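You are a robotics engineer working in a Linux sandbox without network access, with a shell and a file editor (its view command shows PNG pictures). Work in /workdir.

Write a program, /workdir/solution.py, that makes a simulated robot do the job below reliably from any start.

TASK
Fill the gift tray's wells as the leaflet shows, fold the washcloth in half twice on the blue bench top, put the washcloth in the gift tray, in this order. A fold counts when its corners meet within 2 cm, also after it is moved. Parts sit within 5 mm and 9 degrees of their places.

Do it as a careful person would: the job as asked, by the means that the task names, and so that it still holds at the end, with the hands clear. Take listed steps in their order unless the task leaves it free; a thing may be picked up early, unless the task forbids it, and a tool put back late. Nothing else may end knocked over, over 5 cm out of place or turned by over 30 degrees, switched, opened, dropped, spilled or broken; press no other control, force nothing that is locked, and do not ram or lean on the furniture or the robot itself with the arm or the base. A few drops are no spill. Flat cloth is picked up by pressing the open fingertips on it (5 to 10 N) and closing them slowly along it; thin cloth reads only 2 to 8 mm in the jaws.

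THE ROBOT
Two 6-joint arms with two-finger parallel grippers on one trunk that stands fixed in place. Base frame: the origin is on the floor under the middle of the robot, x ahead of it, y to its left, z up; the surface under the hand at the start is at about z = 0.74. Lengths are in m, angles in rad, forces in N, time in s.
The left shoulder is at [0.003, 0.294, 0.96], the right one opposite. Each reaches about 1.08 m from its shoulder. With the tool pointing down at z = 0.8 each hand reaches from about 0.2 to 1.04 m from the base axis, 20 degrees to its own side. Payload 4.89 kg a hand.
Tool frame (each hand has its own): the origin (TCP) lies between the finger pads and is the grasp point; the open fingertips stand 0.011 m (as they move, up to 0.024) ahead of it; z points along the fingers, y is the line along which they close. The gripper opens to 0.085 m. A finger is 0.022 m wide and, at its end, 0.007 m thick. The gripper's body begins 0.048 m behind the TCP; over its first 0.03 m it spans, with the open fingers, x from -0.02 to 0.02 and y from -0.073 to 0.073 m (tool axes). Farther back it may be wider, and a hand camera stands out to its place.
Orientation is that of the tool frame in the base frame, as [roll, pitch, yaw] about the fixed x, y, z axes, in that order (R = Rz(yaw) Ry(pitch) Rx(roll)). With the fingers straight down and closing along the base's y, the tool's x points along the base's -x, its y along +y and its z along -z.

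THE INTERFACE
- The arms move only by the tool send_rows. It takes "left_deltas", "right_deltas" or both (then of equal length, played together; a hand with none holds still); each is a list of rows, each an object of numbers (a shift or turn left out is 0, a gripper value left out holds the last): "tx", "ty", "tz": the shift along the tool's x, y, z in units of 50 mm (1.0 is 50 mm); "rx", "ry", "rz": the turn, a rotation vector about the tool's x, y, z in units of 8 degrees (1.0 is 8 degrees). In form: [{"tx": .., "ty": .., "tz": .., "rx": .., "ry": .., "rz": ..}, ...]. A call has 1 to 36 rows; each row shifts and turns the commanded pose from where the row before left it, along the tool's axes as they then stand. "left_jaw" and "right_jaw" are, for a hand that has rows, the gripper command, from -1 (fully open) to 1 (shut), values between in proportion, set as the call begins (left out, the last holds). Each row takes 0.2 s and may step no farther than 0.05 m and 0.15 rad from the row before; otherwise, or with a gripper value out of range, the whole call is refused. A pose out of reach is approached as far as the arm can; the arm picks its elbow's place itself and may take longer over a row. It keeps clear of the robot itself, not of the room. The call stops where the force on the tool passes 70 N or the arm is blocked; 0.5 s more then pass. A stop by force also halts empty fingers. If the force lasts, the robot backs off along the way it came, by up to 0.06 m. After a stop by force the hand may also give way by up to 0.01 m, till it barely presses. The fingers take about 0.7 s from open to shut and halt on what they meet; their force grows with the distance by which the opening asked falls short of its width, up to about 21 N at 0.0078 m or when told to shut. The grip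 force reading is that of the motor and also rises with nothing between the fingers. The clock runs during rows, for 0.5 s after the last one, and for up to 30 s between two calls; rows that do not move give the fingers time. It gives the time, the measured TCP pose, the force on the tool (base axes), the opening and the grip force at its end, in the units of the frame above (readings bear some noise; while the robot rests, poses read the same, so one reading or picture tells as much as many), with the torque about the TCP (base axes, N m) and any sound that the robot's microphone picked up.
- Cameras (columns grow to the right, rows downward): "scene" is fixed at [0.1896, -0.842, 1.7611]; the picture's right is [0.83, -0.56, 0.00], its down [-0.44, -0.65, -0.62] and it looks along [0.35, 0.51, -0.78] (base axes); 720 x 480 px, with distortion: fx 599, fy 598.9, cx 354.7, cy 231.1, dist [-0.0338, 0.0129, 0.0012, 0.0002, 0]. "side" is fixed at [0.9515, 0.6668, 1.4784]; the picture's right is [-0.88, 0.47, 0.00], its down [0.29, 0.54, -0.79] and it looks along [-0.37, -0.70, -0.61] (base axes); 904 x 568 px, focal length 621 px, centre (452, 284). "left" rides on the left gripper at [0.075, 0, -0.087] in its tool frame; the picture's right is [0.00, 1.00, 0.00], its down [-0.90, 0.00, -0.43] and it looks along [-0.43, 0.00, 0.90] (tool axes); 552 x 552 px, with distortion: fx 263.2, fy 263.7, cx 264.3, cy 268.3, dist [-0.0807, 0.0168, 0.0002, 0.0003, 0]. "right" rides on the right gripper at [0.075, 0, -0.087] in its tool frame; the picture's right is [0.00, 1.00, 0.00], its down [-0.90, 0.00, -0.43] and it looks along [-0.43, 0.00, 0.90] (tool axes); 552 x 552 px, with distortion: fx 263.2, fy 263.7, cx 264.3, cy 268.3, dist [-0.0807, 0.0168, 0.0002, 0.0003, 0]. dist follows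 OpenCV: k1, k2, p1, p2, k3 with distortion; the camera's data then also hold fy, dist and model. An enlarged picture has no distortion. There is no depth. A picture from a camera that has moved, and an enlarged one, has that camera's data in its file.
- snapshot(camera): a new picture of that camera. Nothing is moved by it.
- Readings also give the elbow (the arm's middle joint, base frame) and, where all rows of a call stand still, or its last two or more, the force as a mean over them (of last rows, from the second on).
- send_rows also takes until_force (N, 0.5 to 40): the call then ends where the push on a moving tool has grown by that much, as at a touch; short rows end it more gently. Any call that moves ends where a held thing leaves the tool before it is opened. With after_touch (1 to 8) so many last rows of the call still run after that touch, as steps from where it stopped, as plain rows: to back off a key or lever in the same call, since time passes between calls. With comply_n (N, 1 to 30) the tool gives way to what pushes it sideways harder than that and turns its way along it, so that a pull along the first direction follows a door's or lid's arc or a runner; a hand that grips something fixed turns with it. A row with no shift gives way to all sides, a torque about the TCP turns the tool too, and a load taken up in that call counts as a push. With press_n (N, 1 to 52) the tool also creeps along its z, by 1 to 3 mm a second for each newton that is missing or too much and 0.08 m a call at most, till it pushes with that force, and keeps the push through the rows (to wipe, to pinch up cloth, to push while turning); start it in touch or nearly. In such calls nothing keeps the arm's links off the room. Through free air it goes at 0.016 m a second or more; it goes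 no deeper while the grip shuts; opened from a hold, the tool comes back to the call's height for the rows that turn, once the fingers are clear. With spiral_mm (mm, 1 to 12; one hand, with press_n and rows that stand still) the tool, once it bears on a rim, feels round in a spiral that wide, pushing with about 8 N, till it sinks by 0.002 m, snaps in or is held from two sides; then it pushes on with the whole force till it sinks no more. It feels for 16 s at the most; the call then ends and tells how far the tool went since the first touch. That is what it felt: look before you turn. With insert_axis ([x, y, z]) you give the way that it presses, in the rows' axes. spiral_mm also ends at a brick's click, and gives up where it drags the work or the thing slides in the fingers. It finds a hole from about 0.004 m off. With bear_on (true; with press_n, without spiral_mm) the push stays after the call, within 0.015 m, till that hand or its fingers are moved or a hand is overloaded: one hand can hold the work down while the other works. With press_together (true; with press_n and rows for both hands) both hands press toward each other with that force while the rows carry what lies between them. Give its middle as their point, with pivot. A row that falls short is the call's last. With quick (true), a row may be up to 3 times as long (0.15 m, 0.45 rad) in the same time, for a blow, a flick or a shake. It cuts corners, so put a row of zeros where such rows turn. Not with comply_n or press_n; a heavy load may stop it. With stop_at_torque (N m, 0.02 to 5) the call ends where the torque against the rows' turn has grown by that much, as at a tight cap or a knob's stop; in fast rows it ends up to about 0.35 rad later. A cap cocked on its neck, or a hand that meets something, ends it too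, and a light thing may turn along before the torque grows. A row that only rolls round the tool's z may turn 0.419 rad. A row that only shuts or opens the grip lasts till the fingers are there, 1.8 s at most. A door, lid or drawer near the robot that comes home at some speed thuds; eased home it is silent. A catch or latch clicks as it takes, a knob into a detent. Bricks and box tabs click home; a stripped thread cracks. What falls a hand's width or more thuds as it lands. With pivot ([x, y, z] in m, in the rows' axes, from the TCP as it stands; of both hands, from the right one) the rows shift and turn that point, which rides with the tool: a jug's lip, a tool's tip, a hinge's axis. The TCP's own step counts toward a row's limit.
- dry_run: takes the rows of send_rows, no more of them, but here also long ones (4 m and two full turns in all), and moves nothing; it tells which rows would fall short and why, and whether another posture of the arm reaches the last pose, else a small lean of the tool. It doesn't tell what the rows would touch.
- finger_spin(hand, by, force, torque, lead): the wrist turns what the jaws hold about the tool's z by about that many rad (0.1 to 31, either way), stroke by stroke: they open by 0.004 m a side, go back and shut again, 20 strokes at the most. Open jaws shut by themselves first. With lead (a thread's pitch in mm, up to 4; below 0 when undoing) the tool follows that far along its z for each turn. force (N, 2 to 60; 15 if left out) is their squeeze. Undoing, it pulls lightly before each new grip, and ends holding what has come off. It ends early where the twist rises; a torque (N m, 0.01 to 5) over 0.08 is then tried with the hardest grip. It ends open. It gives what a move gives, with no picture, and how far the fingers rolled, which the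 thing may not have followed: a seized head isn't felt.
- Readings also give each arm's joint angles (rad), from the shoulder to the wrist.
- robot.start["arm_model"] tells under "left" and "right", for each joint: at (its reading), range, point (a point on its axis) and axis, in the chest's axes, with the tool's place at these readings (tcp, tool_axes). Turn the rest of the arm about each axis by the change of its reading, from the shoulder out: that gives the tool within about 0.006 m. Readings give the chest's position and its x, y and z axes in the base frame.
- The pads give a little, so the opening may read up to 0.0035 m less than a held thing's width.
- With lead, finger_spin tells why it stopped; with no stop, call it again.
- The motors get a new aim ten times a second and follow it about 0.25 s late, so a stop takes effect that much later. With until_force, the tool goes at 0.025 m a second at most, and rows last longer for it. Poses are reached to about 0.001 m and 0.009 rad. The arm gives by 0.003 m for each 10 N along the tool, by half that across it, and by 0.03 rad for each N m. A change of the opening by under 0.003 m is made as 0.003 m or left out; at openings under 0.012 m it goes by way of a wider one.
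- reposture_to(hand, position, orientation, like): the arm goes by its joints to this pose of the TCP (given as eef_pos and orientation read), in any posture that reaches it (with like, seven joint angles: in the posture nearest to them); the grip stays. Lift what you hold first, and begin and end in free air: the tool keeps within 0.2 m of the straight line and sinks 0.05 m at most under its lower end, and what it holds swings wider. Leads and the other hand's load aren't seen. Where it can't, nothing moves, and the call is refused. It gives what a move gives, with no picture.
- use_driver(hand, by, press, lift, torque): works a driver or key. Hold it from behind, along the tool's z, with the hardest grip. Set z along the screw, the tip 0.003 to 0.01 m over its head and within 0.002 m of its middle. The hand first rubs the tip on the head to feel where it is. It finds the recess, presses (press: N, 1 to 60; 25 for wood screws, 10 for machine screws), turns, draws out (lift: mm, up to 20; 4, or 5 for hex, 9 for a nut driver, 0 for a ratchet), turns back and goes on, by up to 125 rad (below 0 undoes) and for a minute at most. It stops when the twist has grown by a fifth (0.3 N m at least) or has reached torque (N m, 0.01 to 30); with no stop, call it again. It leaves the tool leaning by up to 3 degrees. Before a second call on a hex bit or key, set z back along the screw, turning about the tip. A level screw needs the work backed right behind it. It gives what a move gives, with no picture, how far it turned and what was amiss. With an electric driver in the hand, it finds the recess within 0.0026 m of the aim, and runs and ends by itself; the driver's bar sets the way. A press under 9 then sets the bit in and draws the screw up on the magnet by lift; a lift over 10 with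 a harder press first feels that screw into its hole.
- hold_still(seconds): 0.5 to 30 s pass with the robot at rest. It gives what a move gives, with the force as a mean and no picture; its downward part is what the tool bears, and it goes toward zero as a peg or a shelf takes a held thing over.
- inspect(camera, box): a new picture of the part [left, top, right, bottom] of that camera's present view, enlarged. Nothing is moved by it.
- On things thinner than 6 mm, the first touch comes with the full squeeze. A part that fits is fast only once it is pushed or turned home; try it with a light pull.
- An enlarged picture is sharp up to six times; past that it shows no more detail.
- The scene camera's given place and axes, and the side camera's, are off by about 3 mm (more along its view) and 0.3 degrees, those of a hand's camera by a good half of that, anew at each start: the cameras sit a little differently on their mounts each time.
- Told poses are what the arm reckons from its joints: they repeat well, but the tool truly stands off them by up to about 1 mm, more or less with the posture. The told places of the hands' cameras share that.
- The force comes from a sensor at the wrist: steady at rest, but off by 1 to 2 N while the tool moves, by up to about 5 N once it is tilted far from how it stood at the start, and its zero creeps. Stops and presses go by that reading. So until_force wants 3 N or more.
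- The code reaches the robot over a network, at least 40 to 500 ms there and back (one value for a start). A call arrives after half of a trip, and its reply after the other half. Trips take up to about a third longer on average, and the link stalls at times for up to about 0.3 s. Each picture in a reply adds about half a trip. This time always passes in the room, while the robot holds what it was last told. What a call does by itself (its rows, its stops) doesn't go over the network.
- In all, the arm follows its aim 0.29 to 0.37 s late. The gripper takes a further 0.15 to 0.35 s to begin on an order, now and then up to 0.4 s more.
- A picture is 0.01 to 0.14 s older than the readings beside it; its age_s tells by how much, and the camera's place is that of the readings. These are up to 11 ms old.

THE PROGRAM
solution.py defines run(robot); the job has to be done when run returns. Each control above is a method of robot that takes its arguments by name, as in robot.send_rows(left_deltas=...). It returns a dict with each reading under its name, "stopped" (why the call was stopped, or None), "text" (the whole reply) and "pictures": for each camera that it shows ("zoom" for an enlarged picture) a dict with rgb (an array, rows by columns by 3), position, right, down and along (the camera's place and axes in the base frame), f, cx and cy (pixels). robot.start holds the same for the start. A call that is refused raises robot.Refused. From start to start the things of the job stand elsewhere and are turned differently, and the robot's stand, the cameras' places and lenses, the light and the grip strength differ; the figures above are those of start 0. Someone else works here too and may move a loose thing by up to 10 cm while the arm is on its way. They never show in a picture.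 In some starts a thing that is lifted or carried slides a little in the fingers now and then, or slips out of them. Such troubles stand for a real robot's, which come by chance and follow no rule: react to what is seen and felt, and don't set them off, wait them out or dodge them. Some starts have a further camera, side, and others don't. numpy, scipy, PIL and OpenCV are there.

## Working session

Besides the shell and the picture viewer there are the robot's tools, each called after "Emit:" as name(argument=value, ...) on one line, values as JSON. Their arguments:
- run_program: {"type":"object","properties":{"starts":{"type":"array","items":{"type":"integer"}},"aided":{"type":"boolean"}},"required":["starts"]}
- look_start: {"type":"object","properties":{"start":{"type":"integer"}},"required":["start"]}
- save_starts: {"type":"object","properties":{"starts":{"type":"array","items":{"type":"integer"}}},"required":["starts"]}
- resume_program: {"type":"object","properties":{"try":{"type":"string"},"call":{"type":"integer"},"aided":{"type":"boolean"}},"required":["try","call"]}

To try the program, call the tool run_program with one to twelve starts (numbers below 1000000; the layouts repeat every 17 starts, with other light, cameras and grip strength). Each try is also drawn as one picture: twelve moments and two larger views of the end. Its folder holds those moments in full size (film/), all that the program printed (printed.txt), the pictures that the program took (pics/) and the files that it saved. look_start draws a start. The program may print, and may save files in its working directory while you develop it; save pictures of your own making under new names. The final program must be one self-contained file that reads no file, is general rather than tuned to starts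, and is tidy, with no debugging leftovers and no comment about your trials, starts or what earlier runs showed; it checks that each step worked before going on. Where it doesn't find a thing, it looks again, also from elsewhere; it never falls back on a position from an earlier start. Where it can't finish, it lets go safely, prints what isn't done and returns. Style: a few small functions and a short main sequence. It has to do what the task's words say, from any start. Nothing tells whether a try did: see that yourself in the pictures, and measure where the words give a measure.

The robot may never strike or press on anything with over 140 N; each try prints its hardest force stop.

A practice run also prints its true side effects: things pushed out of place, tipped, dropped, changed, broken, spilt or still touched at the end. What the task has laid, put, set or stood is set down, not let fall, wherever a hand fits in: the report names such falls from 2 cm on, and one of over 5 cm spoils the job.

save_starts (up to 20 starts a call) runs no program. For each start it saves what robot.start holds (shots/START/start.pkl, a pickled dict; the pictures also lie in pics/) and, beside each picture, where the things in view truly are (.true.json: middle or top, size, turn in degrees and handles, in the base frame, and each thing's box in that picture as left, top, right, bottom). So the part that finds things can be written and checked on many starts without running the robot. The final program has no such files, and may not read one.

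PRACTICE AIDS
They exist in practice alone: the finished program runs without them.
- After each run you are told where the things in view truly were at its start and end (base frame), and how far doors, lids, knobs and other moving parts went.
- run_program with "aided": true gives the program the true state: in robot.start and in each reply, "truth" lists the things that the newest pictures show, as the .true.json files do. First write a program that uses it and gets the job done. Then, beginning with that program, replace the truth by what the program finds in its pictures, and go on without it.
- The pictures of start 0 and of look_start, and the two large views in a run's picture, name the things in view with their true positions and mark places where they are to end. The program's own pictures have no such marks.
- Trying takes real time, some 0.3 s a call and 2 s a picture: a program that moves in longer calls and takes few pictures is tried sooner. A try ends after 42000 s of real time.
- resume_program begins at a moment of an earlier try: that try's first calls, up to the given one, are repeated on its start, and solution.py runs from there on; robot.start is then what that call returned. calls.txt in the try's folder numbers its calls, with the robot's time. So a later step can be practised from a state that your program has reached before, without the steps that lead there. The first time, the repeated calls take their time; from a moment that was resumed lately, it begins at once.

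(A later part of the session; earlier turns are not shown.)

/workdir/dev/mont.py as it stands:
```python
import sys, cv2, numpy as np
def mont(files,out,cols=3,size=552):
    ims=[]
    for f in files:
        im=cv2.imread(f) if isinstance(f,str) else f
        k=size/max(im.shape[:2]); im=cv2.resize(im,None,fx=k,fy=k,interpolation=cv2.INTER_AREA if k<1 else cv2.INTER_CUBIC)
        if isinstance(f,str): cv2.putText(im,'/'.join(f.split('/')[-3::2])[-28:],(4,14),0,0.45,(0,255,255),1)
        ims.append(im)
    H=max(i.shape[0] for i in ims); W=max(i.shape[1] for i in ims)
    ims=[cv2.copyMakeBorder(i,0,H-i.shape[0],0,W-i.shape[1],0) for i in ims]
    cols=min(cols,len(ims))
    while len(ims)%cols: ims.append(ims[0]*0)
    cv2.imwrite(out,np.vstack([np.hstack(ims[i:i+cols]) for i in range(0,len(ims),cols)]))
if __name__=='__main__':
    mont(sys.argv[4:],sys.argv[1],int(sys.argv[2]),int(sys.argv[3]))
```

```bash
cd /workdir && python3 dev/ct.py 024; python3 dev/ct.py 024 x | grep -E '^(2775|2795)'; python3 dev/mont.py /tmp/m.png 4 400 $(for s in 2652 2672 2692 2712 2732 2752 2755 2775 2795 2815 2835 2855; do ls runs/024_start$s/pics/*_right.png | tail -1; done)
```

```text
2652 v0 [21.3] | g85 0,-2 0,-3 1,8 t68 S13 | g18 -2,0 -1,-3 5,2 t99 S9 | g85 -5,0 -7,0 -5,14 t82 S16 
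2672 v1 [18.8] | g85 2,-6 -1,-4 1,6 t68 S13 | g17 -2,0 -6,-3 4,2 t S12 | g85 -4,-2 -10,-2 -5,11 t81 S15 
2692 v2 [22.0] | g85 0,-3 3,-7 3,6 t68 S14 | g18 2,1 3,0 11,9 t S15 | g85 -2,1 -1,1 2,16 t81 S17 
2712 v3 [22.7] | g85 1,-6 -1,-4 1,6 t68 S13 | g19 0,-1 -1,-3 7,2 t02 S10 | g85 -2,-1 -5,-1 -4,14 t82 S16 
2732 v4 [22.5] | g85 0,-4 -2,-4 2,7 t68 S13 | g18 0,-4 2,-9 17,-7 t06 S19 | g85 0,0 0,-4 4,8 t81 S14 
2752 v5 [19.9] | g85 2,-4 -1,-2 0,9 t67 S15 | g18 -1,0 -5,0 13,-7 t01 S21 | g85 -3,0 -8,0 -3,12 t82 S13 
2755 v6 [18.4] | g85 2,-5 -1,-2 0,10 t68 S16 | g17 3,-7 -1,-5 9,-10 t06 S14 | g85 2,-5 -2,-4 1,8 t81 S14 
2775 v7 [20.4] | g85 2,-5 0,-4 0,11 t68 S17 | g18 -5,-27 -5,-26 0,-14 t06 S28 | g85 -2,-54 -5,-56 -4,-42 t86 S57 
2795 v8 [18.5] | g85 1,-3 -1,-3 0,12 t68 S16 | g13 -33,-6 -55,-17 -51,-69 t22 S86 | g85 -2,-36 11,-65 49,-81 t03 S95 ["can't make out the washcloth. N"]
2815 v9 [22.1] | g85 0,-6 0,-9 0,5 t68 S15 | g18 2,-1 2,-4 3,8 t01 S13 | g85 -2,-1 -2,-2 -5,14 t83 S17 
2835 v10 [19.7] | g85 2,-5 -1,-4 1,7 t68 S14 | g18 1,-3 -2,-5 6,0 t03 S11 | g85 0,-4 -3,-9 -3,7 t81 S16 
2855 v11 [19.9] | g85 1,-3 -1,-3 0,11 t69 S15 | g18 -1,-1 -2,-2 4,11 t01 S15 | g85 -4,-4 -8,-5 -8,12 t82 S18 
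2775 v7 [20.4] | g85 2,-5 0,-4 0,11 t68 S17 | g20 2,-3 0,-2 6,8 t92 S13 | g19 0,-12 0,-17 8,-20 t S22 | g19 0,-12 0,-18 8,-12 t03 S18 | g18 1,-18 2,-25 8,-13 t28 S25 | g18 -5,-27 -6,-26 0,-14 t07 S28 | g18 -5,-27 -5,-26 0,-14 t06 S28 | g29 -3,-27 -5,-28 0,-17 t03 S29 | g40 -4,-29 -4,-31 0,-21 t S32 | g52 -4,-28 -4,-30 0,-20 t96 S31 | g63 -1,-40 -3,-41 0,-31 t9 S42 | g74 1,-56 -1,-56 0,-45 t81 S57 | g85 1,-62 0,-63 0,-50 t79 S64 | g85 -2,-54 -5,-56 -4,-42 t86 S57 | g85 -2,-54 -5,-56 -4,-42 t86 S57 
2795 v8 [18.5] | g85 1,-3 -1,-3 0,12 t68 S16 | g18 0,-2 0,-5 4,2 t94 S10 | g18 1,-13 -1,-18 10,-25 t02 S27 | g18 9,-7 10,-10 15,3 t S16 | g17 -3,4 -7,7 5,-1 t31 S16 | g16 9,5 10,-6 3,9 t27 S18 | g13 -33,-6 -55,-17 -51,-69 t22 S86 | g13 -12,-33 -3,-66 49,-68 t07 S85 | g13 -12,-34 -4,-67 49,-67 t07 S84 | g29 -11,-34 0,-70 44,-71 t03 S84 | g40 -9,-35 4,-69 55,-72 t99 S91 | g52 -9,-35 5,-69 61,-73 t96 S96 | g64 -9,-36 4,-69 61,-79 t96 S101 | g75 -8,-36 4,-69 64,-84 t92 S106 | g85 -9,-35 3,-69 55,-85 t93 S102 | g85 -2,-36 11,-65 49,-81 t03 S95 | g85 -2,-36 11,-65 49,-81 t03 S95 ["can't make out the washcloth. N"]
```

View /tmp/m.png

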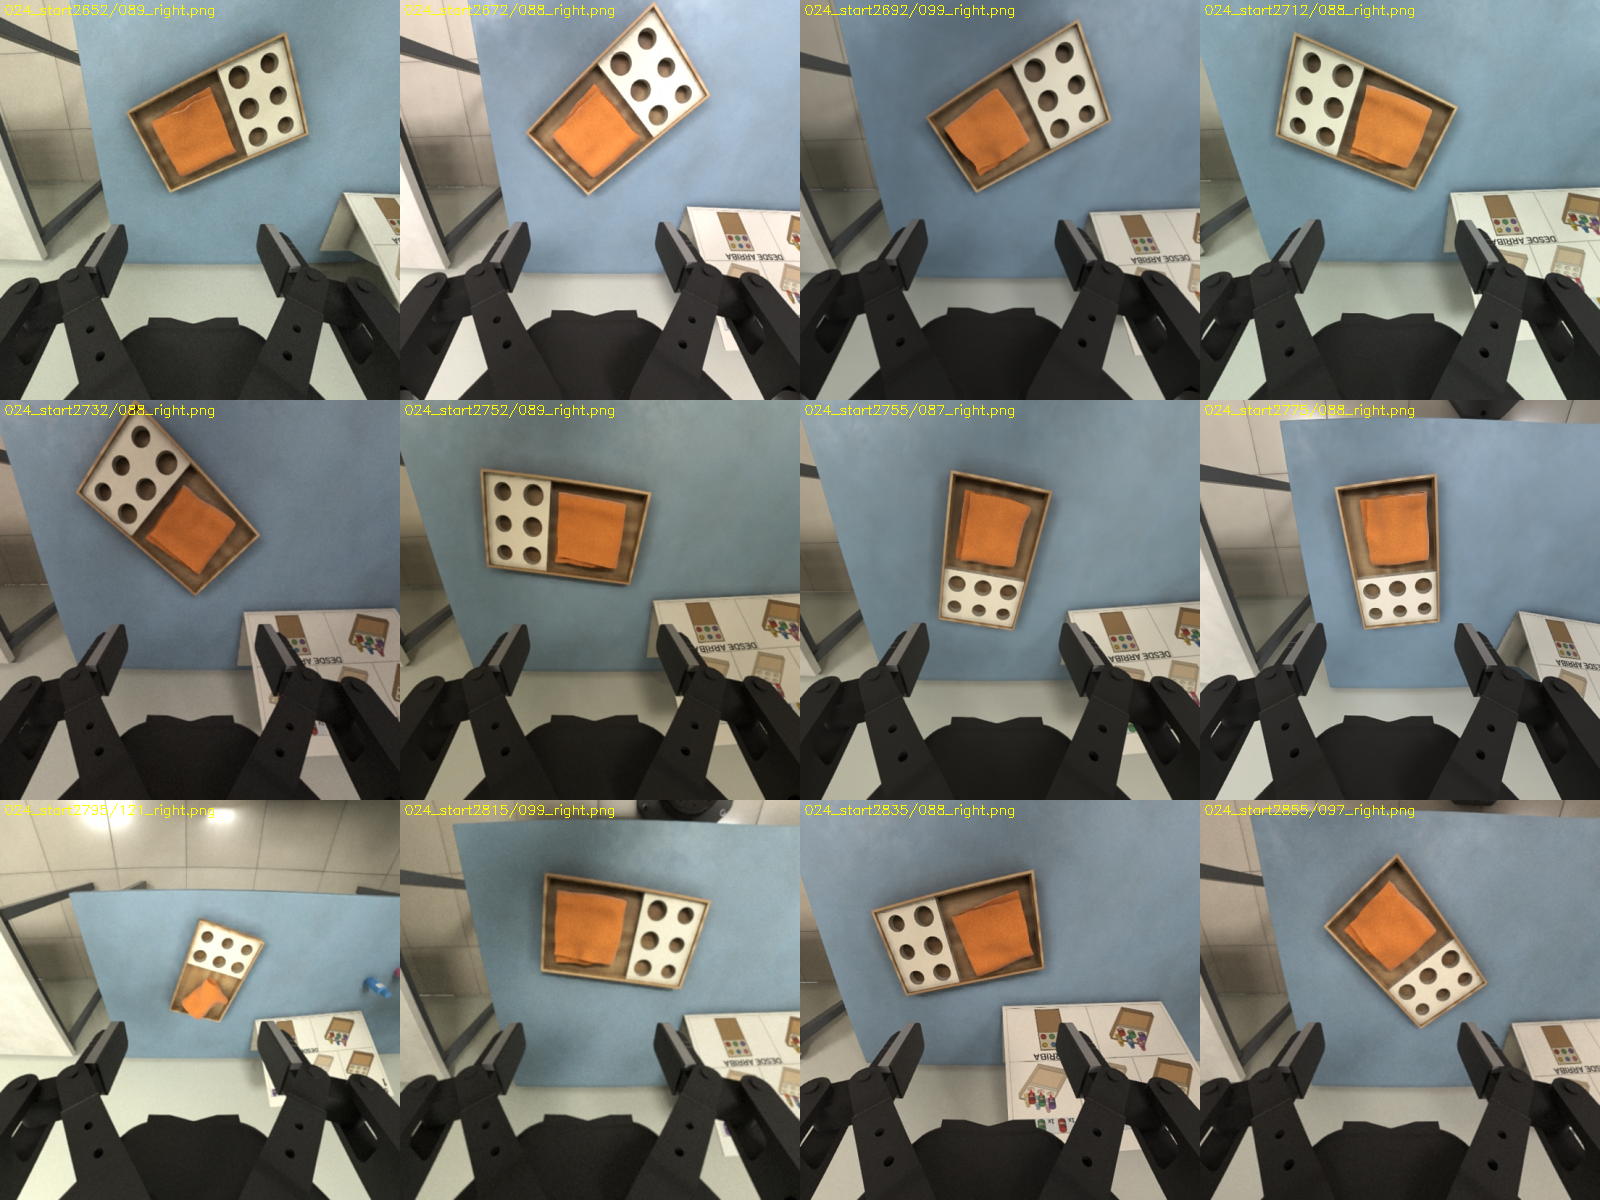

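```bash
cd /workdir && for r in 024_start2795 023_start2489; do grep -A2 -E 'carry_to_tray' runs/$r/log.txt | grep -v cloth | grep -v '^--' | sed -n '8,24p' | cut -c1-220; done; cat src/a_head.py
```

```text
  58 102 put_in_tray/carry_to_tray/stroke 2 r [0.6513, -0.0384, 0.7714] g52.1 F[2, -2, 15] 
  59 103 put_in_tray/carry_to_tray/stroke 2 r [0.6503, -0.0325, 0.7733] g40.8 F[0, -4, 14] 
  60 104 put_in_tray/carry_to_tray/stroke 2 r [0.6497, -0.0265, 0.7751] g30.5 F[0, 0, 11] 
  61 106 put_in_tray/carry_to_tray/stroke 2 r [0.6495, -0.0213, 0.7765] g21.6 F[1, 0, 14] 
  62 108 put_in_tray/carry_to_tray 2 r [0.649, -0.0207, 0.7769] g18.5 F[0, -1, 11] 
> pinch True [18.5]
  63 111 put_in_tray/carry_to_tray 10 r [0.6464, 0.005, 0.9856] g18.5 F[0, 0, 0] 
  64 117 put_in_tray/carry_to_tray 22 r [0.8951, -0.4075, 0.9867] g17.5 F[-1, 0, 0] 
  65 124 put_in_tray/carry_to_tray 36 r [0.8963, -0.4002, 0.814] g17.3 F[-1, 0, 2] 
  66 130 put_in_tray/carry_to_tray 25 r [0.9028, -0.373, 0.8122] g16.3 F[-2, -2, 1] 
  67 138 put_in_tray/carry_to_tray 36 r [0.9024, -0.3721, 0.8008] g13.2 F[-2, -1, 2] 
  68 142 put_in_tray/carry_to_tray 14 r [0.9057, -0.3626, 0.7955] g12.7 F[-2, 1, 11] 
  69 143 put_in_tray/carry_to_tray 4 r [0.9056, -0.3627, 0.7956] g12.7 F[-2, 1, 11] 
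  70 144 put_in_tray/carry_to_tray/stroke 2 r [0.9066, -0.3566, 0.7925] g29.3 F[0, -1, 5] 
  71 146 put_in_tray/carry_to_tray/stroke 2 r [0.9087, -0.3493, 0.7886] g40.1 F[1, 0, 5] 
  72 147 put_in_tray/carry_to_tray/stroke 2 r [0.9104, -0.3432, 0.7859] g52.3 F[0, -1, 4] 
  73 148 put_in_tray/carry_to_tray/stroke 2 r [0.9119, -0.3344, 0.7824] g63.6 F[0, -2, 5] 
  58 104 put_in_tray/carry_to_tray/stroke 2 r [0.6295, -0.0713, 0.7747] g38.5 F[0, 1, 13] 
  59 105 put_in_tray/carry_to_tray/stroke 2 r [0.6294, -0.0731, 0.7761] g29.6 F[2, 0, 12] 
  60 107 put_in_tray/carry_to_tray/stroke 2 r [0.6293, -0.0716, 0.7766] g21.6 F[0, 1, 12] 
  61 109 put_in_tray/carry_to_tray 2 r [0.6295, -0.0717, 0.7775] g18.7 F[0, 2, 11] 
> pinch True [18.7]
  62 112 put_in_tray/carry_to_tray 11 r [0.6271, -0.0311, 0.9843] g17.9 F[0, 0, 0] 
  63 117 put_in_tray/carry_to_tray 23 r [0.9092, -0.4061, 0.9883] g17.2 F[-1, 2, -1] 
  64 125 put_in_tray/carry_to_tray 36 r [0.9137, -0.3928, 0.8291] g16.9 F[0, 2, -1] 
  65 133 put_in_tray/carry_to_tray 36 r [0.9208, -0.3572, 0.8174] g16.1 F[0, 3, -1] 
  66 140 put_in_tray/carry_to_tray 32 r [0.9235, -0.3493, 0.8145] g13.5 F[0, 3, -1] 
  67 142 put_in_tray/carry_to_tray 7 r [0.9265, -0.3379, 0.796] g13.3 F[0, 1, 14] 
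  68 144 put_in_tray/carry_to_tray 4 r [0.9259, -0.3377, 0.7975] g13.3 F[2, 2, 9] 
  69 146 put_in_tray/carry_to_tray/stroke 2 r [0.9267, -0.3338, 0.7953] g28.3 F[0, -1, 5] 
  70 147 put_in_tray/carry_to_tray/stroke 2 r [0.9281, -0.3274, 0.7916] g38.5 F[0, -1, 3] 
  71 148 put_in_tray/carry_to_tray/stroke 2 r [0.9291, -0.3225, 0.7884] g49.7 F[-1, 0, 2] 
  72 150 put_in_tray/carry_to_tray/stroke 2 r [0.9306, -0.3174, 0.7849] g59.5 F[-1, 0, 2] 
  73 152 put_in_tray/carry_to_tray/stroke 2 r [0.9313, -0.3119, 0.7821] g69.7 F[-1, 0, 1] 
"""Fill the gift tray as the leaflet shows, fold the washcloth twice and lay it in the tray.

A pose is [x, y, z, yaw, lean x, lean y]. At yaw 0 the fingers point down with the camera toward
the robot; the lean is the level direction the fingers tip toward, its length the angle.
"""
from dataclasses import dataclass, replace
from itertools import chain, product

import cv2
import numpy as np
from scipy.optimize import least_squares
from scipy.spatial.transform import Rotation

BENCH = 0.74
TIP = 0.023                     # from the TCP to the ends of nearly shut fingers
OPEN = 0.085
SIDE = {"left": 1, "right": -1}
WRIST_RANGE = 3.0


class Trouble(Exception):
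    """A step that can't be finished."""


# ---------------------------------------------------------------- geometry

def toward(angle):
    return np.array([np.cos(angle), np.sin(angle)])


def angle_of(vector):
    return np.arctan2(vector[1], vector[0])


def wrap(angle, period=2 * np.pi):
    return (angle + period / 2) % period - period / 2


def turned(points, angle):
    c, s = np.cos(angle), np.sin(angle)
    return np.asarray(points) @ np.array([[c, s], [-s, c]])


def pose(xy, z, yaw, lean=(0, 0)):
    return np.array([*xy, z, yaw, *lean], float)


def raised(at, z):
    return pose(at[:2], z, at[3], at[4:])


def axes(at):
    turn = Rotation.from_rotvec([at[5], -at[4], 0]) * Rotation.from_euler("z", at[3])
    return turn.as_matrix() * [-1, 1, -1]


def pose_with(position, tool_axes):
    fingers = tool_axes[:, 2]
    lean = toward(angle_of(fingers)) * np.arccos(np.clip(-fingers[2], -1, 1))
    back = Rotation.from_rotvec([-lean[1], lean[0], 0]).apply(-tool_axes[:, 0])
    return np.array([*position, angle_of(back), *lean])


def tip_pose(xy, z, yaw, lean=(0, 0)):
    """The pose that puts the fingertips, not the TCP, at this place."""
    at = pose(xy, z, yaw, lean)
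    at[:3] -= TIP * axes(at)[:, 2]
    return at


def arm_plane(hand, at):
    """The heading of the arm, and its wrist as seen from the shoulder."""
    wrist = at[:3] - 0.242 * axes(at)[:, 2] - [0.06, 0.42 * SIDE[hand], 0.96]
    return angle_of(wrist) + SIDE[hand] * np.arcsin(0.133 / max(np.hypot(*wrist[:2]), 0.14)), wrist


def spare_reach(hand, at):
    heading, wrist = arm_plane(hand, at)
    out = np.append(toward(heading), 0)
    link = np.cross(np.cross([0, 0, 1], out), axes(at)[:, 2])
    joint = wrist + 0.1 * link / np.linalg.norm(link)
    return 0.80 - np.hypot(joint @ out, joint[2])


def in_wrist_range(hand, at, limit=WRIST_RANGE):
    """The same pose, with its yaw written the way round that the wrist can turn."""
    heading = arm_plane(hand, at)[0]
    return pose(at[:2], at[2], heading + np.clip(wrap(at[3] - heading), -limit, limit), at[4:])


def outward(hand, xy):
    return angle_of(np.subtract(xy, [0.06, 0.42 * SIDE[hand]]))


def leaned_to_reach(hand, at, ahead=0):
    """The pose, tipped away from the shoulder as far as reaching it needs, about a point ahead of the TCP."""
    at, pivot = at.copy(), at[:3] + ahead * axes(at)[:, 2]
    while spare_reach(hand, at) < 0 and np.hypot(*at[4:]) < 0.9:
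        at[4:] += 0.05 * toward(outward(hand, at[:2]))
        at[:3] = pivot - ahead * axes(at)[:, 2]
    return at


# ---------------------------------------------------------------- the arms

PARK = {hand: pose((0.52, 0.56 * side), 1.15, 0) for hand, side in SIDE.items()}


class Rig:
    """The two arms and their cameras."""

    def __init__(self, robot):
        self.robot, self.reading = robot, robot.start
        self.mount = {hand: np.zeros(6) for hand in SIDE}
        self.tint, self.last_look = {}, {}

    def pose(self, hand):
        at = pose_with(self.reading[hand + "_eef_pos"],
                       Rotation.from_euler("xyz", self.reading[hand + "_orientation"]).as_matrix())
        return in_wrist_range(hand, at, np.pi)

    def gap(self, hand):
        return self.reading[hand + "_finger_gap"]

    def rows(self, hand, path, step):
        rows, here = [], self.pose(hand)
        for goal in (in_wrist_range(hand, at) for at in path):
            way = goal - here
            count = max(np.linalg.norm(way[:3]) / step, (abs(way[3]) + np.hypot(*way[4:])) / 0.135, 1)
            for there in np.linspace(here, goal, int(np.ceil(count)) + 1)[1:]:
                shift = axes(here).T @ (there - here)[:3] / 0.05
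                turn = Rotation.from_matrix(axes(here).T @ axes(there)).as_rotvec() / np.radians(8)
                rows.append(dict(zip(("tx", "ty", "tz", "rx", "ry", "rz"), map(float, [*shift, *turn]))))
                here = there
        return rows

    def move(self, paths, step=0.045, gap=None, still=0, **options):
        """Lead each hand along its list of poses; tells why it was stopped, if it was."""
        rows = {hand: self.rows(hand, path, step) for hand, path in paths.items()}
        count = max(map(len, rows.values())) + still
        if gap is not None:
            options.update({hand + "_jaw": float(1 - 2 * gap / OPEN) for hand in paths})
        for first in range(0, count, 36):
            deltas = {hand + "_deltas": (some + [{"tx": 0.0}] * (count - len(some)))[first:first + 36]
                      for hand, some in rows.items()}
            self.reading = self.robot.send_rows(**deltas, **options)
            if self.reading["stopped"]:
                break
        return self.reading["stopped"]

    def go(self, hand, *path, **options):
        return self.move({hand: path}, **options)

    def grip(self, hands, gap, still=1, **options):
        return self.move({hand: [] for hand in hands}, gap=gap, still=still, **options)

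    def approach(self, hand, at, **options):
        """Go there while the other arm stands back."""
        return self.move({**{other: [PARK[other]] for other in SIDE}, hand: [leaned_to_reach(hand, at)]}, **options)

    def rise(self, hands, z):
        paths = {hand: [leaned_to_reach(hand, raised(self.pose(hand), z))] for hand in hands}
        return self.move(paths, step=0.03)

    def look(self, hand):
        picture = self.robot.snapshot(camera=hand)["pictures"][hand]
        if hand not in self.tint:
            self.tint[hand] = bench_tint(View(picture, self.mount[hand]))
        view = View(picture, self.mount[hand], self.tint[hand])
        self.last_look[hand] = view, self.pose(hand)
        return view

    def zoom(self, hand, spot, size):
        """An enlarged picture that shows this many metres round a spot."""
        (view, then), now = self.last_look[hand], self.pose(hand)
        spot = then[:3] + axes(then) @ axes(now).T @ (spot - now[:3])
        half = min(view.scale(spot) * size / 2, 200)
        middle = np.clip(view.pixels(spot), half, len(view.rgb) - half)
        reply = self.robot.inspect(camera=hand, box=[int(edge) for edge in (*(middle - half), *(middle + half))])
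        return View(reply["pictures"]["zoom"], self.mount[hand], self.tint[hand])
```

```bash
cd /workdir && cat src/c_things.py src/d_scene.py
```

```text
# ---------------------------------------------------------------- bottles and jars

@dataclass
class Kind:
    rings: list                 # radius and height of the rings that span its shape
    width: float
    height: float
    label_height: float
    grip_height: float          # of the TCP over its foot


BOTTLE = Kind([(0.016, 0.001), (0.016, 0.04), (0.016, 0.064), (0.0103, 0.088)], 0.032, 0.088, 0.051, 0.055)
JAR = Kind([(0.018, 0.001), (0.018, 0.025), (0.019, 0.04), (0.019, 0.052)], 0.038, 0.052, 0.026, 0.049)
KINDS = {"pink": BOTTLE, "blue": BOTTLE, "yellow": BOTTLE, "purple": JAR, "green": JAR, "red": JAR}
PAPER = (0.18, -0.145)          # the tint of the labels
LABEL_SPAN = 1.23               # from the middle of a label to its edge


@dataclass
class Part:
    colour: str
    xy: np.ndarray              # of its middle
    z: float                    # of what it rests on
    yaw: float = 0              # the way its label faces; if it lies, the way its top does
    lying: bool = False

    @property
    def kind(self):
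        return KINDS[self.colour]

    def frame(self):
        middle = np.array([*self.xy, self.z + (self.kind.width if self.lying else self.kind.height) / 2])
        return middle, Rotation.from_euler("yz", [np.pi / 2 * self.lying, self.yaw]).as_matrix()

    def points(self):
        """Points on its surface, but for what a well hides."""
        middle, turn = self.frame()
        rings = [np.column_stack([r * FAN.T, np.full(32, z - self.kind.height / 2)]) for r, z in self.kind.rings]
        points = middle + np.vstack(rings) @ turn.T
        if self.z == FLOOR and not self.lying:
            points[:, 2] = np.maximum(points[:, 2], INSERT)
        return points


def find_part(views, colour, levels):
    """The part that best explains a near patch of this colour; levels(xy) lists what it may rest on."""
    fits = []
    for view, blob in ((view, blob) for view in views for blob in view.blobs(view.mask(colour), bridge=0.02)):
        spots = view.hit(blob, BENCH + 0.03)
        if not 0.0004 < cv2.contourArea(cv2.convexHull(spots.astype(np.float32))) < 0.012:
            continue
        length = angle_of(np.linalg.eigh(np.cov(spots.T))[1][:, 1])
        for z, heading in product(levels(spots.mean(0)), ([], [length], [length + np.pi])):
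            def part(values):
                return Part(colour, values[:2], z, *values[2:], lying=bool(heading))

            values, misfit = fit_outline(view, blob, part, [*spots.mean(0), *heading])
            misfit *= 1.3 if heading else 1
            if misfit < 0.003:
                fits.append((misfit + 0.004 * np.linalg.norm(view.place[:2] - spots.mean(0)), part(values)))
    return min(fits, key=lambda fit: fit[0], default=[None])[-1]


def shows(view, part):
    """Whether much of this part's place has its colour."""
    points = part.points()
    return view.sample(view.mask(part.colour), (points[:, None] + points) / 2).mean() > 0.3


def read_label(view, part):
    """The way a standing part's label faces, and whether one of its edges is in view to make that sure."""
    facing = angle_of(view.place[:2] - part.xy)
    angles = np.radians(np.arange(-56, 57))
    ring = part.xy + part.kind.rings[1][0] * toward(facing + angles).T
    points = np.array([np.column_stack([ring, np.full(len(ring), part.z + part.kind.label_height + dz)])
                       for dz in (-0.002, 0, 0.002)])
    pale = (np.linalg.norm(view.sample(view.tint, points) - PAPER, axis=2) < 0.13).mean(0)
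    choices = np.radians(np.arange(-180, 180))
    errors = abs((abs(wrap(angles - choices[:, None])) < LABEL_SPAN) - pale).mean(1)
    best = angle_of(toward(choices[errors < errors.min() + 0.003]).sum(1))
    return facing + best, 0.75 < abs(best) < 1.9 and errors.min() < 0.1


# ---------------------------------------------------------------- the tray and its leaflet

FLOOR, INSERT, RIM = 0.745, 0.767, 0.772
TRAY_CORNERS = np.array([[1, 1], [-1, 1], [-1, -1], [1, -1]]) * [0.095, 0.16]
COMPARTMENT = (0, -0.062)
# x, y and radius of each well: the bottles' row, then the jars'.
WELLS = [(0.05935 * column, y, radius) for y, radius in ((0.1215, 0.0166), (0.0622, 0.0196)) for column in (-1, 0, 1)]


@dataclass
class Tray:
    """Its y axis points from the compartment to the wells."""
    xy: np.ndarray
    yaw: float

    def at(self, spots, z=None):
        xy = self.xy + turned(spots, self.yaw)
        return xy if z is None else np.concatenate([xy, np.full((*xy.shape[:-1], 1), z)], -1)

    def outside(self, xy):
        """How far points lie beyond the outline."""
        return (abs(turned(xy - self.xy, -self.yaw)) - TRAY_CORNERS[0]).max(-1)

    def points(self):
        edge = np.linspace(TRAY_CORNERS, np.roll(TRAY_CORNERS, 1, 0), 24).reshape(-1, 2)
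        return np.vstack([self.at(edge, BENCH), self.at(edge, RIM)])

    def seated(self, colour, well):
        """The part as it is to stand in this well, with its label toward the compartment."""
        return Part(colour, self.at(well[:2]), FLOOR, self.yaw - np.pi / 2)


def find_tray(view):
    fits = []
    for blob in view.blobs(view.mask("tray")):
        middle, sides, degrees = cv2.minAreaRect(view.hit(blob, INSERT).astype(np.float32))
        if 0.16 < min(sides) < 0.25 and 0.27 < max(sides) < 0.38:
            guess = np.array([*middle, np.radians(degrees + 90 * (sides[0] > sides[1]))])
            fits.append(fit_outline(view, blob, lambda v: Tray(v[:2], v[2]), guess))
    values, misfit = min(fits, key=lambda fit: fit[1], default=(None, np.inf))
    if misfit > 0.005:
        return None
    end = np.mgrid[-0.08:0.08:17j, 0.05:0.14:10j].T
    ends = [Tray(values[:2], values[2] + turn) for turn in (0, np.pi)]
    return max(ends, key=lambda tray: view.sample(view.mask("wood"), tray.at(-end, FLOOR)).mean())


def rim_pixels(view, tray, well, reach):
    """Where the picture turns brighter fastest on the way out of this well."""
    radii = well[2] + np.arange(-reach, reach, 0.0002)
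    points = tray.at(well[:2] + radii[:, None, None] * FAN.T, INSERT)
    profile = cv2.GaussianBlur(view.sample(view.rgb[..., 1], points), (1, 0), 0, sigmaY=2.5)
    return view.pixels(points[np.gradient(profile, axis=0).argmax(0), np.arange(32)])


def rim_errors(view, tray, well, pixels):
    return np.linalg.norm(view.hit(pixels, INSERT) - tray.at(well[:2]), axis=1) - well[2]


def fit_wells(views, tray, wells, mount=None):
    """Refine the tray's place by the rims of its wells; with mount, that of the camera as well."""
    start = np.array([*tray.xy, tray.yaw, *([] if mount is None else mount)])
    spread = np.array([0.01, 0.01, 0.02] + [0.002] * 3 + [0.004] * 3)[:len(start)]
    values = start
    for reach in (0.011, 0.005, 0.002):
        rims = [(view, well, rim_pixels(view, tray, well, reach)) for view in views for well in wells]

        def errors(values):
            for view in views if mount is not None else []:
                view.remount(values[3:])
            found = [rim_errors(view, Tray(values[:2], values[2]), well, pixels) for view, well, pixels in rims]
            return np.concatenate([*found, 0.0005 * (values - start) / spread])

        fit = least_squares(errors, values, loss="soft_l1", f_scale=reach / 8, x_scale=spread)
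        values = fit.x
        tray = Tray(values[:2], values[2])
    return tray, values[3:], np.median(abs(fit.fun))


def read_top_view(view):
    """The well of each colour, from the two rows of dots in the leaflet's view from above."""
    dots = [[blob.mean(0) @ [1, -1j] for blob in view.blobs(view.mask(colour), most=8)] for colour in KINDS]
    if not all(dots):
        return None
    sixes = np.array(np.meshgrid(*dots)).reshape(6, -1).T.reshape(-1, 2, 3)
    rows = sixes.mean(2, keepdims=True)
    columns = (sixes - rows) / (rows[:, :1] - rows[:, 1:] + 1e-9) * 1j
    errors = abs(np.sort(columns) - [-1, 0, 1]).max((1, 2))
    if errors.min() > 0.15:
        return None
    numbers = np.round(columns[errors.argmin()].real).astype(int) + [[1], [4]]
    return {colour: WELLS[number] for colour, number in zip(KINDS, numbers.ravel())}


# ---------------------------------------------------------------- the washcloth

@dataclass
class Cloth:
    """The outline; u runs away from the robot and v to its left."""
    xy: np.ndarray
    yaw: float
    half: np.ndarray

    def at(self, u, v):
        return self.xy + turned((u, v), self.yaw)

    def outside(self, xy):
        """How far points lie beyond the outline."""
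        return (abs(turned(xy - self.xy, -self.yaw)) - self.half).max(-1)


def find_cloth(view, z=BENCH + 0.004):
    patches = cv2.findContours(view.mask("cloth"), cv2.RETR_EXTERNAL, cv2.CHAIN_APPROX_NONE)[0]
    if not patches:
        return None
    outline = view.hit(max(patches, key=cv2.contourArea)[:, 0], z)
    middle, _, degrees = cv2.minAreaRect(outline.astype(np.float32))
    yaw = wrap(np.radians(degrees), np.pi / 2)
    fit = least_squares(lambda v: Cloth(v[:2], v[2], v[3:]).outside(outline),
                        [*middle, yaw, *np.ptp(turned(outline, -yaw), axis=0) / 2], loss="soft_l1", f_scale=0.002)
    if min(fit.x[3:]) < 0.04 or np.mean(abs(fit.fun)) > 0.006:
        return None
    return Cloth(fit.x[:2], fit.x[2], fit.x[3:])
# ---------------------------------------------------------------- looking round

LOOKOUTS = [{"left": pose((x, 0.27 + y), 1.2, 0, (0.2, 0)), "right": pose((x, -0.38 + y), 1.2, 0, (0.2, 0))}
            for x, y in ((0.6, 0), (0.5, 0.15), (0.66, -0.15))]
CELL = 0.005
GRID = np.mgrid[0.35:1.1:CELL, -0.6:0.6:CELL].T


@dataclass
class Scene:
    tray: Tray
    cloth: Cloth
    front: float                # how near the bench's edge comes
    leaflet: np.ndarray         # points on it
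    parts: dict

    def levels(self, xy):
        if self.tray.outside(xy) < 0.01:
            return [BENCH, FLOOR, INSERT]
        return [BENCH + 0.006 * (self.cloth.outside(xy) < 0)]

    def obstacles(self, but=None):
        parts = [part.points() for part in self.parts.values() if part.colour != but]
        return np.vstack([self.tray.points(), self.leaflet, *parts])


def on_grid(views, colour):
    """For each view, at which points of the grid this colour shows."""
    ground = np.dstack([GRID, np.full(GRID.shape[:2], BENCH)])
    return np.array([view.sample(view.mask(colour), ground) > 0.5 for view in views])


def leaflet_points(views, tray):
    """The leaflet is the pale patch at the back that both hands see; it leans away from its foot."""
    pale = on_grid(views, "tray").all(0) & (GRID[..., 0] > 0.7) & (tray.outside(GRID) > 0.03)
    pale = cv2.morphologyEx(pale.astype(np.uint8), cv2.MORPH_OPEN, np.ones((9, 9)))
    heights = BENCH + 1.4 * CELL * pale.cumsum(1)
    return np.dstack([GRID, heights])[::3, ::2][pale[::3, ::2] > 0]


def survey(rig, seated):
    """Look over the bench, from further places while something is missing; strikes from seated what isn't."""
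    views = []
    for places in LOOKOUTS:
        rig.move({hand: [at] for hand, at in places.items()}, gap=OPEN)
        views += [rig.look(hand) for hand in SIDE]
        tray, cloth = (next(filter(None, map(find, views[::-1])), None) for find in (find_tray, find_cloth))
        if not (tray and cloth):
            continue
        front = GRID[0, on_grid(views, "bench").any(0).sum(0) > 40, 0].min()
        scene = Scene(tray, cloth, front, leaflet_points(views[:2], tray), {})
        for colour in KINDS:
            part = colour in seated and tray.seated(colour, seated[colour])
            if not (part and any(shows(view, part) for view in views)):
                seated.pop(colour, None)
                part = find_part(views, colour, scene.levels)
            if part:
                scene.parts[colour] = part
        if len(scene.parts) == len(KINDS):
            break
    if not (tray and cloth):
        raise Trouble("can't find the " + ("washcloth" if tray else "tray"))
    return scene


def read_leaflet(rig):
    for x, y in ((0.72, -0.12), (0.72, 0.08), (0.66, -0.3), (0.6, -0.1)):
        rig.approach("right", pose((x, y), 1.1, 0, (0.6, 0)))
        for ahead in (0.2, 0.08):
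            wells = read_top_view(rig.zoom("right", np.array([x + ahead, y + 0.03, 0.83]), 0.32))
            if wells:
                return wells
    raise Trouble("can't read the leaflet")


def calibrate(rig):
    """Learn how the right camera sits on its mount, from the wells as seen from three sides."""
    for _ in range(3):
        tray, views = survey(rig, {}).tray, []
        middle = tray.at(np.mean(WELLS, 0)[:2])
        for swing in (-np.pi / 2, 0, np.pi / 2):
            yaw = outward("right", middle) + swing
            rig.approach("right", pose(middle + 0.03 * toward(yaw), CARRY, yaw))
            views.append(rig.look("right"))
        _, mount, misfit = fit_wells(views, tray, WELLS, np.zeros(6))
        if misfit < 0.0005:
            rig.mount["right"] = mount
            return
    raise Trouble("can't make out the tray's wells")
```

```bash
cd /workdir && cat src/e_parts.py src/z_main.py src/b_see.py; ls shots | tr '\n' ' '
```

```text
# ---------------------------------------------------------------- planning a carry

HOVER, CARRY = 0.88, 0.915      # heights at which the hand clears the bottles, empty and laden
SLACK = 0.016                   # by which the fingers open wider than a part
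TURNS = np.radians(np.arange(0, 360, 10))


def clearance(at, gap, obstacles):
    """How near the gripper comes to these points: its fingers, their links, its body, its camera."""
    x, y, z = ((obstacles - at[:3]) @ axes(at)).T
    boxes = [(-0.011, 0.011, gap / 2 + 0.012, TIP), (-0.018, 0.018, gap / 2 + 0.03, -0.024),
             (-0.02, 0.02, 0.073, -0.048), (-0.055, 0.095, 0.05, -0.075)]
    return min(np.linalg.norm(np.maximum([np.maximum(back - x, x - front), abs(y) - side, z - end], 0), axis=0).min()
               for back, front, side, end in boxes)


def merit(hand, at, gap, obstacles):
    """Below zero for a pose that can't be taken; best with room all round, upright and facing outward."""
    twist, lean = abs(wrap(at[3] - arm_plane(hand, at)[0])), np.hypot(*at[4:])
    if spare_reach(hand, at) < 0 or twist > WRIST_RANGE - 0.15 or lean > 1:
        return -np.inf
    room = min(clearance(at, gap, obstacles), 0.014) - 0.002
    return room * (1 - 0.1 * twist) / (1 + 3 * lean)


def grasps(part):
    if not part.lying:
        return [pose(part.xy, part.z + part.kind.grip_height, yaw, tilt * toward(yaw))
                for yaw, tilt in product(TURNS, (0, 0.15, 0.3, 0.5))]
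    along, across = toward(part.yaw), toward(part.yaw + np.pi / 2)
    tilts = [(-0.9, 0), (-0.75, 0), *product((-0.4, 0, 0.4), (-0.25, 0, 0.25))]
    return [tip_pose(part.xy + 0.012 * roll * across, part.z + 0.004 + 0.011 * abs(tilt) + 0.03 * abs(roll),
                     part.yaw + np.pi * (tilt > 0), tilt * along + roll * across) for tilt, roll in tilts]


def carried(at, part, goal):
    """Where the hand that holds the part at this pose has to be for the part to be at its goal."""
    (middle, turn), (new_middle, new_turn) = part.frame(), goal.frame()
    motion = new_turn @ turn.T
    return pose_with(new_middle + motion @ (at[:3] - middle), motion @ axes(at))


def plan_carry(hands, part, goals, scene):
    """The hand, grasp and goal that leave the most room at both ends, if there are any."""
    obstacles, gap = scene.obstacles(part.colour), part.kind.width + SLACK
    takes = [(merit(hand, at, gap, obstacles), hand, at) for hand in hands for at in grasps(part)]
    takes = sorted((take for take in takes if take[0] > 0), key=lambda take: -take[0])[:800 // len(goals)]
    plans = [(first, merit(hand, carried(at, part, goal), gap - SLACK / 2, obstacles), (hand, at, goal))
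             for (first, hand, at), goal in product(takes, goals)]
    return max((plan for plan in plans if plan[1] > 0), key=lambda plan: plan[0] * plan[1], default=[None])[-1]


def free_spots(part, scene):
    """Places on the bare bench that both hands reach, away from its edge and from other things; the best first."""
    obstacles = scene.obstacles(part.colour)[:, :2]

    def ease(xy):
        reach = min(spare_reach(hand, pose(xy, HOVER, 0)) for hand in SIDE)
        room = min(np.linalg.norm(obstacles - xy, axis=1).min(), scene.tray.outside(xy))
        return min(2 * (scene.cloth.outside(xy) - 0.028), room - 0.045, 3 * reach, (xy[0] - scene.front - 0.03) / 3)

    spots = []
    for xy in sorted(GRID[::2, ::2].reshape(-1, 2), key=ease, reverse=True):
        if len(spots) == 8 or spots and ease(xy) < 0:
            return spots
        if all(np.linalg.norm(xy - spot) > 0.04 for spot in spots):
            spots.append(xy)


def plan_relay(part, scene):
    """To stand the part on a free spot or, failing that, to lay it down so that it can be stood up."""
    def stand_up(part, spot):
        return plan_carry(SIDE, part, [Part(part.colour, spot, BENCH, yaw) for yaw in TURNS[::2]], scene)

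    def lay_down(goal):
        return stand_up(goal, goal.xy) and plan_carry(SIDE, part, [goal], scene)

    spots = free_spots(part, scene)
    lying = [Part(part.colour, spot, BENCH, yaw, True) for spot in spots for yaw in TURNS[::3] if part.lying]
    plan = next(filter(None, chain((stand_up(part, spot) for spot in spots), map(lay_down, lying))), None)
    if not plan:
        raise Trouble(f"can't get at the {part.colour} part")
    return plan


# ---------------------------------------------------------------- filling the wells

def look_closely(rig, hand, part, levels, yaw):
    rig.approach(hand, pose(part.xy - 0.03 * toward(yaw), HOVER + part.z - BENCH, yaw))
    view = rig.zoom(hand, part.frame()[0], 0.13)
    return find_part([view], part.colour, levels), view


def find_label(rig, part, levels, label=None):
    """The part anew with the way its label faces, or None if it doesn't stand there; and whether that is sure."""
    ahead = outward("right", part.xy)
    for _ in range(4):
        yaws = [ahead] if label is None else [label + np.pi - 1.35, label + np.pi + 1.35]
        part, view = look_closely(rig, "right", part, levels, min(yaws, key=lambda yaw: abs(wrap(yaw - ahead))))
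        if not part or part.lying:
            return None, False
        label, sure = read_label(view, part)
        if sure:
            break
    return replace(part, yaw=label), sure


def holds(rig, hand, part):
    return abs(rig.gap(hand) - part.kind.width + 0.001) < 0.004


def grasp(rig, hand, part, at):
    above = raised(at, HOVER + part.z - BENCH)
    rig.approach(hand, above, gap=part.kind.width + SLACK)
    rig.go(hand, above)
    if not rig.go(hand, at, until_force=6):
        rig.grip([hand], 0, still=3)
    if not holds(rig, hand, part):
        rig.grip([hand], part.kind.width + SLACK)
    return holds(rig, hand, part)


def take(rig, hand, part, at):
    grasp(rig, hand, part, at)
    rig.rise([hand], CARRY)
    return holds(rig, hand, part)


def lower(rig, hand, part, at, slowly_from):
    """Come down on a pose till the load touches; tells whether it is still held."""
    for path in ([leaned_to_reach(hand, raised(at, CARRY))], [raised(at, HOVER)]):
        rig.go(hand, *path, step=0.03)
    if holds(rig, hand, part) and not rig.go(hand, raised(at, at[2] + slowly_from), step=0.02, until_force=6):
        rig.go(hand, raised(at, at[2] - 0.025), step=0.002, until_force=4)
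    return holds(rig, hand, part)


def stand(rig, hand, part, at):
    rig.approach(hand, raised(at, CARRY), step=0.03)
    if holds(rig, hand, part) and lower(rig, hand, part, at, 0.008):
        rig.grip([hand], part.kind.width + SLACK / 2)
    rig.rise([hand], CARRY)


def relay(rig, part, scene):
    """Bring a part to where the right hand can take it standing."""
    hand = plan_relay(part, scene)[0]
    part, _ = look_closely(rig, hand, part, scene.levels, outward(hand, part.xy))
    if part:
        hand, at, goal = plan_relay(part, scene)
        if take(rig, hand, part, at):
            stand(rig, hand, part, carried(at, part, goal))


def aim_at_well(rig, tray, well, yaw):
    """Bring the camera right over a well and measure where the tray is."""
    rig.approach("right", pose(tray.at(well[:2]) + 0.06 * toward(yaw), CARRY, yaw), step=0.03)
    tray, _, misfit = fit_wells([rig.zoom("right", tray.at(well[:2], INSERT), 0.08)], tray, [well])
    return tray if misfit < 0.0005 else None


def seat(rig, part, at):
    """Lower the held part into its well, feeling for the hole if it meets the rim."""
    def home():
        return holds(rig, "right", part) and rig.pose("right")[2] - at[2] < 0.012

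    if lower(rig, "right", part, at, INSERT - FLOOR + 0.006) and not home():
        rig.grip(["right"], None, still=3, press_n=10, spiral_mm=5, insert_axis=list(-axes(at)[2]))
    done = home()
    if done:
        rig.grip(["right"], part.kind.width + SLACK / 2)
    rig.rise(["right"], CARRY)
    return done


def straighten(rig, goal, scene):
    """Check the seated part, and turn it in its well if its label is a little off; tells whether it sits right."""
    for _ in range(3):
        rig.grip(["right"], OPEN)
        part, sure = find_label(rig, goal, lambda xy: [FLOOR], goal.yaw)
        if not part or np.linalg.norm(part.xy - goal.xy) > 0.008:
            return False
        error = wrap(goal.yaw - part.yaw)
        if not sure or abs(error) < 0.08:
            return True
        plan = abs(error) < 0.6 and plan_carry(["right"], part, [replace(part, yaw=goal.yaw)], scene)
        if not plan:
            return False
        _, at, straight = plan
        if grasp(rig, "right", part, at):
            rig.go("right", carried(at, part, straight), until_force=8)
            rig.grip(["right"], part.kind.width + SLACK / 2)
        rig.rise(["right"], CARRY)
    return False


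def insert(rig, part, well, scene):
    """Take a standing part with the right hand and seat it; tells whether it went home."""
    part, sure = find_label(rig, part, scene.levels)
    plan = sure and plan_carry(["right"], part, [scene.tray.seated(part.colour, well)], scene)
    if part and not plan:
        relay(rig, part, scene)
    if not plan or not take(rig, "right", part, plan[1]):
        return False
    _, at, goal = plan
    tray = aim_at_well(rig, scene.tray, well, carried(at, part, goal)[3])
    if tray and holds(rig, "right", part):
        goal = tray.seated(part.colour, well)
        if seat(rig, part, carried(at, part, goal)):
            return straighten(rig, goal, scene)
    if holds(rig, "right", part):
        stand(rig, "right", part, at)
    return False


def fill_wells(rig, wells, seated):
    """Seat one part after the other, with a new look round each time; gives the scene at the end."""
    for _ in range(40):
        scene = survey(rig, seated)
        colour = next((colour for colour in wells if colour not in seated), None)
        if not colour:
            return scene
        part = scene.parts.get(colour)
        if not part:
            raise Trouble(f"can't find the {colour} part")
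        if part.lying or part.z != BENCH or spare_reach("right", pose(part.xy, BENCH, 0)) < 0:
            relay(rig, part, scene)
        elif insert(rig, part, wells[colour], scene):
            seated[colour] = wells[colour]
    raise Trouble(f"the {colour} part doesn't go into its well")
# ---------------------------------------------------------------- the job

def stand_back(rig):
    """Set down whatever is still held, and take the hands away."""
    for hand in SIDE:
        if rig.reading[hand + "_grasp_force"] > 10 and rig.gap(hand) > 0.002:
            rig.go(hand, raised(rig.pose(hand), BENCH), step=0.005, until_force=4)
            rig.grip([hand], min(rig.gap(hand) + SLACK, OPEN))
    rig.rise(SIDE, 1.1)
    rig.move({hand: [at] for hand, at in PARK.items()})


def run(robot):
    rig, seated = Rig(robot), {}
    to_do = ["fill the wells", "fold the washcloth twice", "put it in the tray"]
    try:
        calibrate(rig)
        scene = fill_wells(rig, read_leaflet(rig), seated)
        to_do.pop(0)
        cloth = fold_twice(rig, scene)
        to_do.pop(0)
        put_in_tray(rig, cloth, seated)
    except (Trouble, robot.Refused) as trouble:
        print(f"Stopped: {trouble}. Not done: {', '.join(to_do)}.")
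    stand_back(rig)
# ---------------------------------------------------------------- pictures

# Colours as they differ from the bench's, in the plane of log(r/g) and log(b/g):
# the direction in degrees, its tolerance, and the least and greatest distance.
COLOURS = {
    "pink": (12, 13, 0.33, 9), "blue": (147, 30, 0.15, 9), "yellow": (-75, 12, 0.4, 9),
    "purple": (42, 15, 0.2, 9), "green": (-122, 25, 0.22, 9), "red": (-13, 11, 0.45, 9),
    "cloth": (-47, 12, 0.72, 9), "tray": (-47, 16, 0.14, 0.72), "wood": (-48, 14, 0.42, 0.72),
    "bench": (0, 180, 0, 0.09),
}
FAN = toward(np.linspace(0, 2 * np.pi, 32, endpoint=False))


def tints(rgb):
    level = np.log(cv2.GaussianBlur(rgb.astype(np.float32), (0, 0), 0.7) + 4)
    return level[..., [0, 2]] - level[..., [1]]


class View:
    """One picture, freed of distortion, with the place of its camera."""

    def __init__(self, picture, mount, bench=0):
        self.focal = np.array([picture["f"], picture.get("fy", picture["f"])])
        self.middle = np.array([picture["cx"], picture["cy"]])
        lens = np.vstack([np.column_stack([np.diag(self.focal), self.middle]), [0, 0, 1]])
        self.rgb = cv2.undistort(picture["rgb"], lens, np.array(picture.get("dist", np.zeros(5))))
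        self.tint = tints(self.rgb) - bench
        self.told = np.array([picture[key] for key in ("position", "right", "down", "along")])
        self.remount(mount)

    def remount(self, mount):
        self.place = self.told[0] + mount[:3] @ self.told[1:]
        self.axes = Rotation.from_rotvec(mount[3:]).as_matrix() @ self.told[1:]

    def pixels(self, points):
        seen = (points - self.place) @ self.axes.T
        return seen[..., :2] / np.maximum(seen[..., 2:], 0.01) * self.focal + self.middle

    def hit(self, pixels, z):
        """Where the rays through these pixels meet the level plane z."""
        rays = ((pixels - self.middle) / self.focal) @ self.axes[:2] + self.axes[2]
        return self.place[:2] + rays[..., :2] * (z - self.place[2]) / np.minimum(rays[..., 2:], -0.05)

    def scale(self, point):
        """Pixels to the metre at this point."""
        return self.focal[0] / max((point - self.place) @ self.axes[2], 0.01)

    def sample(self, image, points):
        where = self.pixels(points).astype(np.float32)
        return cv2.remap(image.astype(np.float32), where[..., 0], where[..., 1], cv2.INTER_LINEAR)

    def mask(self, colour):
        hue, tolerance, least, most = COLOURS[colour]
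        off = wrap(np.degrees(np.arctan2(self.tint[..., 1], self.tint[..., 0])) - hue, 360)
        size = np.linalg.norm(self.tint, axis=2)
        found = (abs(off) <= tolerance) & (size > least) & (size < most) & (self.rgb.max(2) > 40)
        return cv2.morphologyEx(found.astype(np.uint8), cv2.MORPH_OPEN, np.ones((3, 3)))

    def blobs(self, mask, bridge=0, most=5):
        """The pixels of each patch, the largest first; patches this many metres apart count as one."""
        width = 1 + int(bridge * self.focal[0] / (self.place[2] - BENCH))
        count, labels = cv2.connectedComponents(cv2.dilate(mask, np.ones((width, width))))
        labels *= mask
        sizes = np.bincount(labels.ravel(), minlength=count)
        return [np.argwhere(labels == i)[:, ::-1] for i in 1 + np.argsort(-sizes[1:])[:most] if sizes[i] > 15]


def bench_tint(view):
    """The tint of the bench: the commonest among the bluer half of what lies in front of the robot."""
    ground = np.mgrid[0.55:0.85:60j, -0.5:0.5:200j, BENCH:BENCH:1j].T[0]
    tint = view.sample(view.tint, ground)[view.sample(view.rgb[..., 1], ground) > 50]
    middle = np.median(tint[tint @ [-1, 1] > np.median(tint @ [-1, 1])], 0)
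    return np.median(tint[np.linalg.norm(tint - middle, axis=1) < 0.1], 0)


def fit_outline(view, blob, body, guess):
    """Fit a convex body, given as body(values), to a patch that may lack a bit; gives values and misfit."""
    extent = (blob @ FAN).max(0) + 0.5
    pixel = 1 / view.scale(body(np.array(guess)).points().mean(0))

    def errors(values):
        error = (view.pixels(body(values).points()) @ FAN).max(0) - extent
        return (error - np.clip(np.median(error), -1, 1.5)) * pixel

    rough = least_squares(errors, guess, loss="soft_l1", f_scale=0.0005, x_scale=0.01)
    fit = least_squares(errors, rough.x, loss="cauchy", f_scale=1.5 * pixel, x_scale=0.01)
    return fit.x, np.mean(abs(np.minimum(fit.fun, 0.003 + 4 * pixel)))
0 1 10 1001 1002 1003 1004 1005 1006 1007 1008 1009 1010 1011 1012 1013 1014 1015 1016 1017 1018 1019 1020 1021 1022 1023 1024 1025 1026 1027 1028 1029 1030 1031 1032 1033 1034 1035 1036 1037 1038 1039 1040 1041 1042 1043 1044 1045 1046 1047 1048 1049 1050 1051 1052 1053 1054 1055 1056 1057 1058 1059 11 12 13 14 15 16 2 263 3 4 5 6 7 8 9 
```

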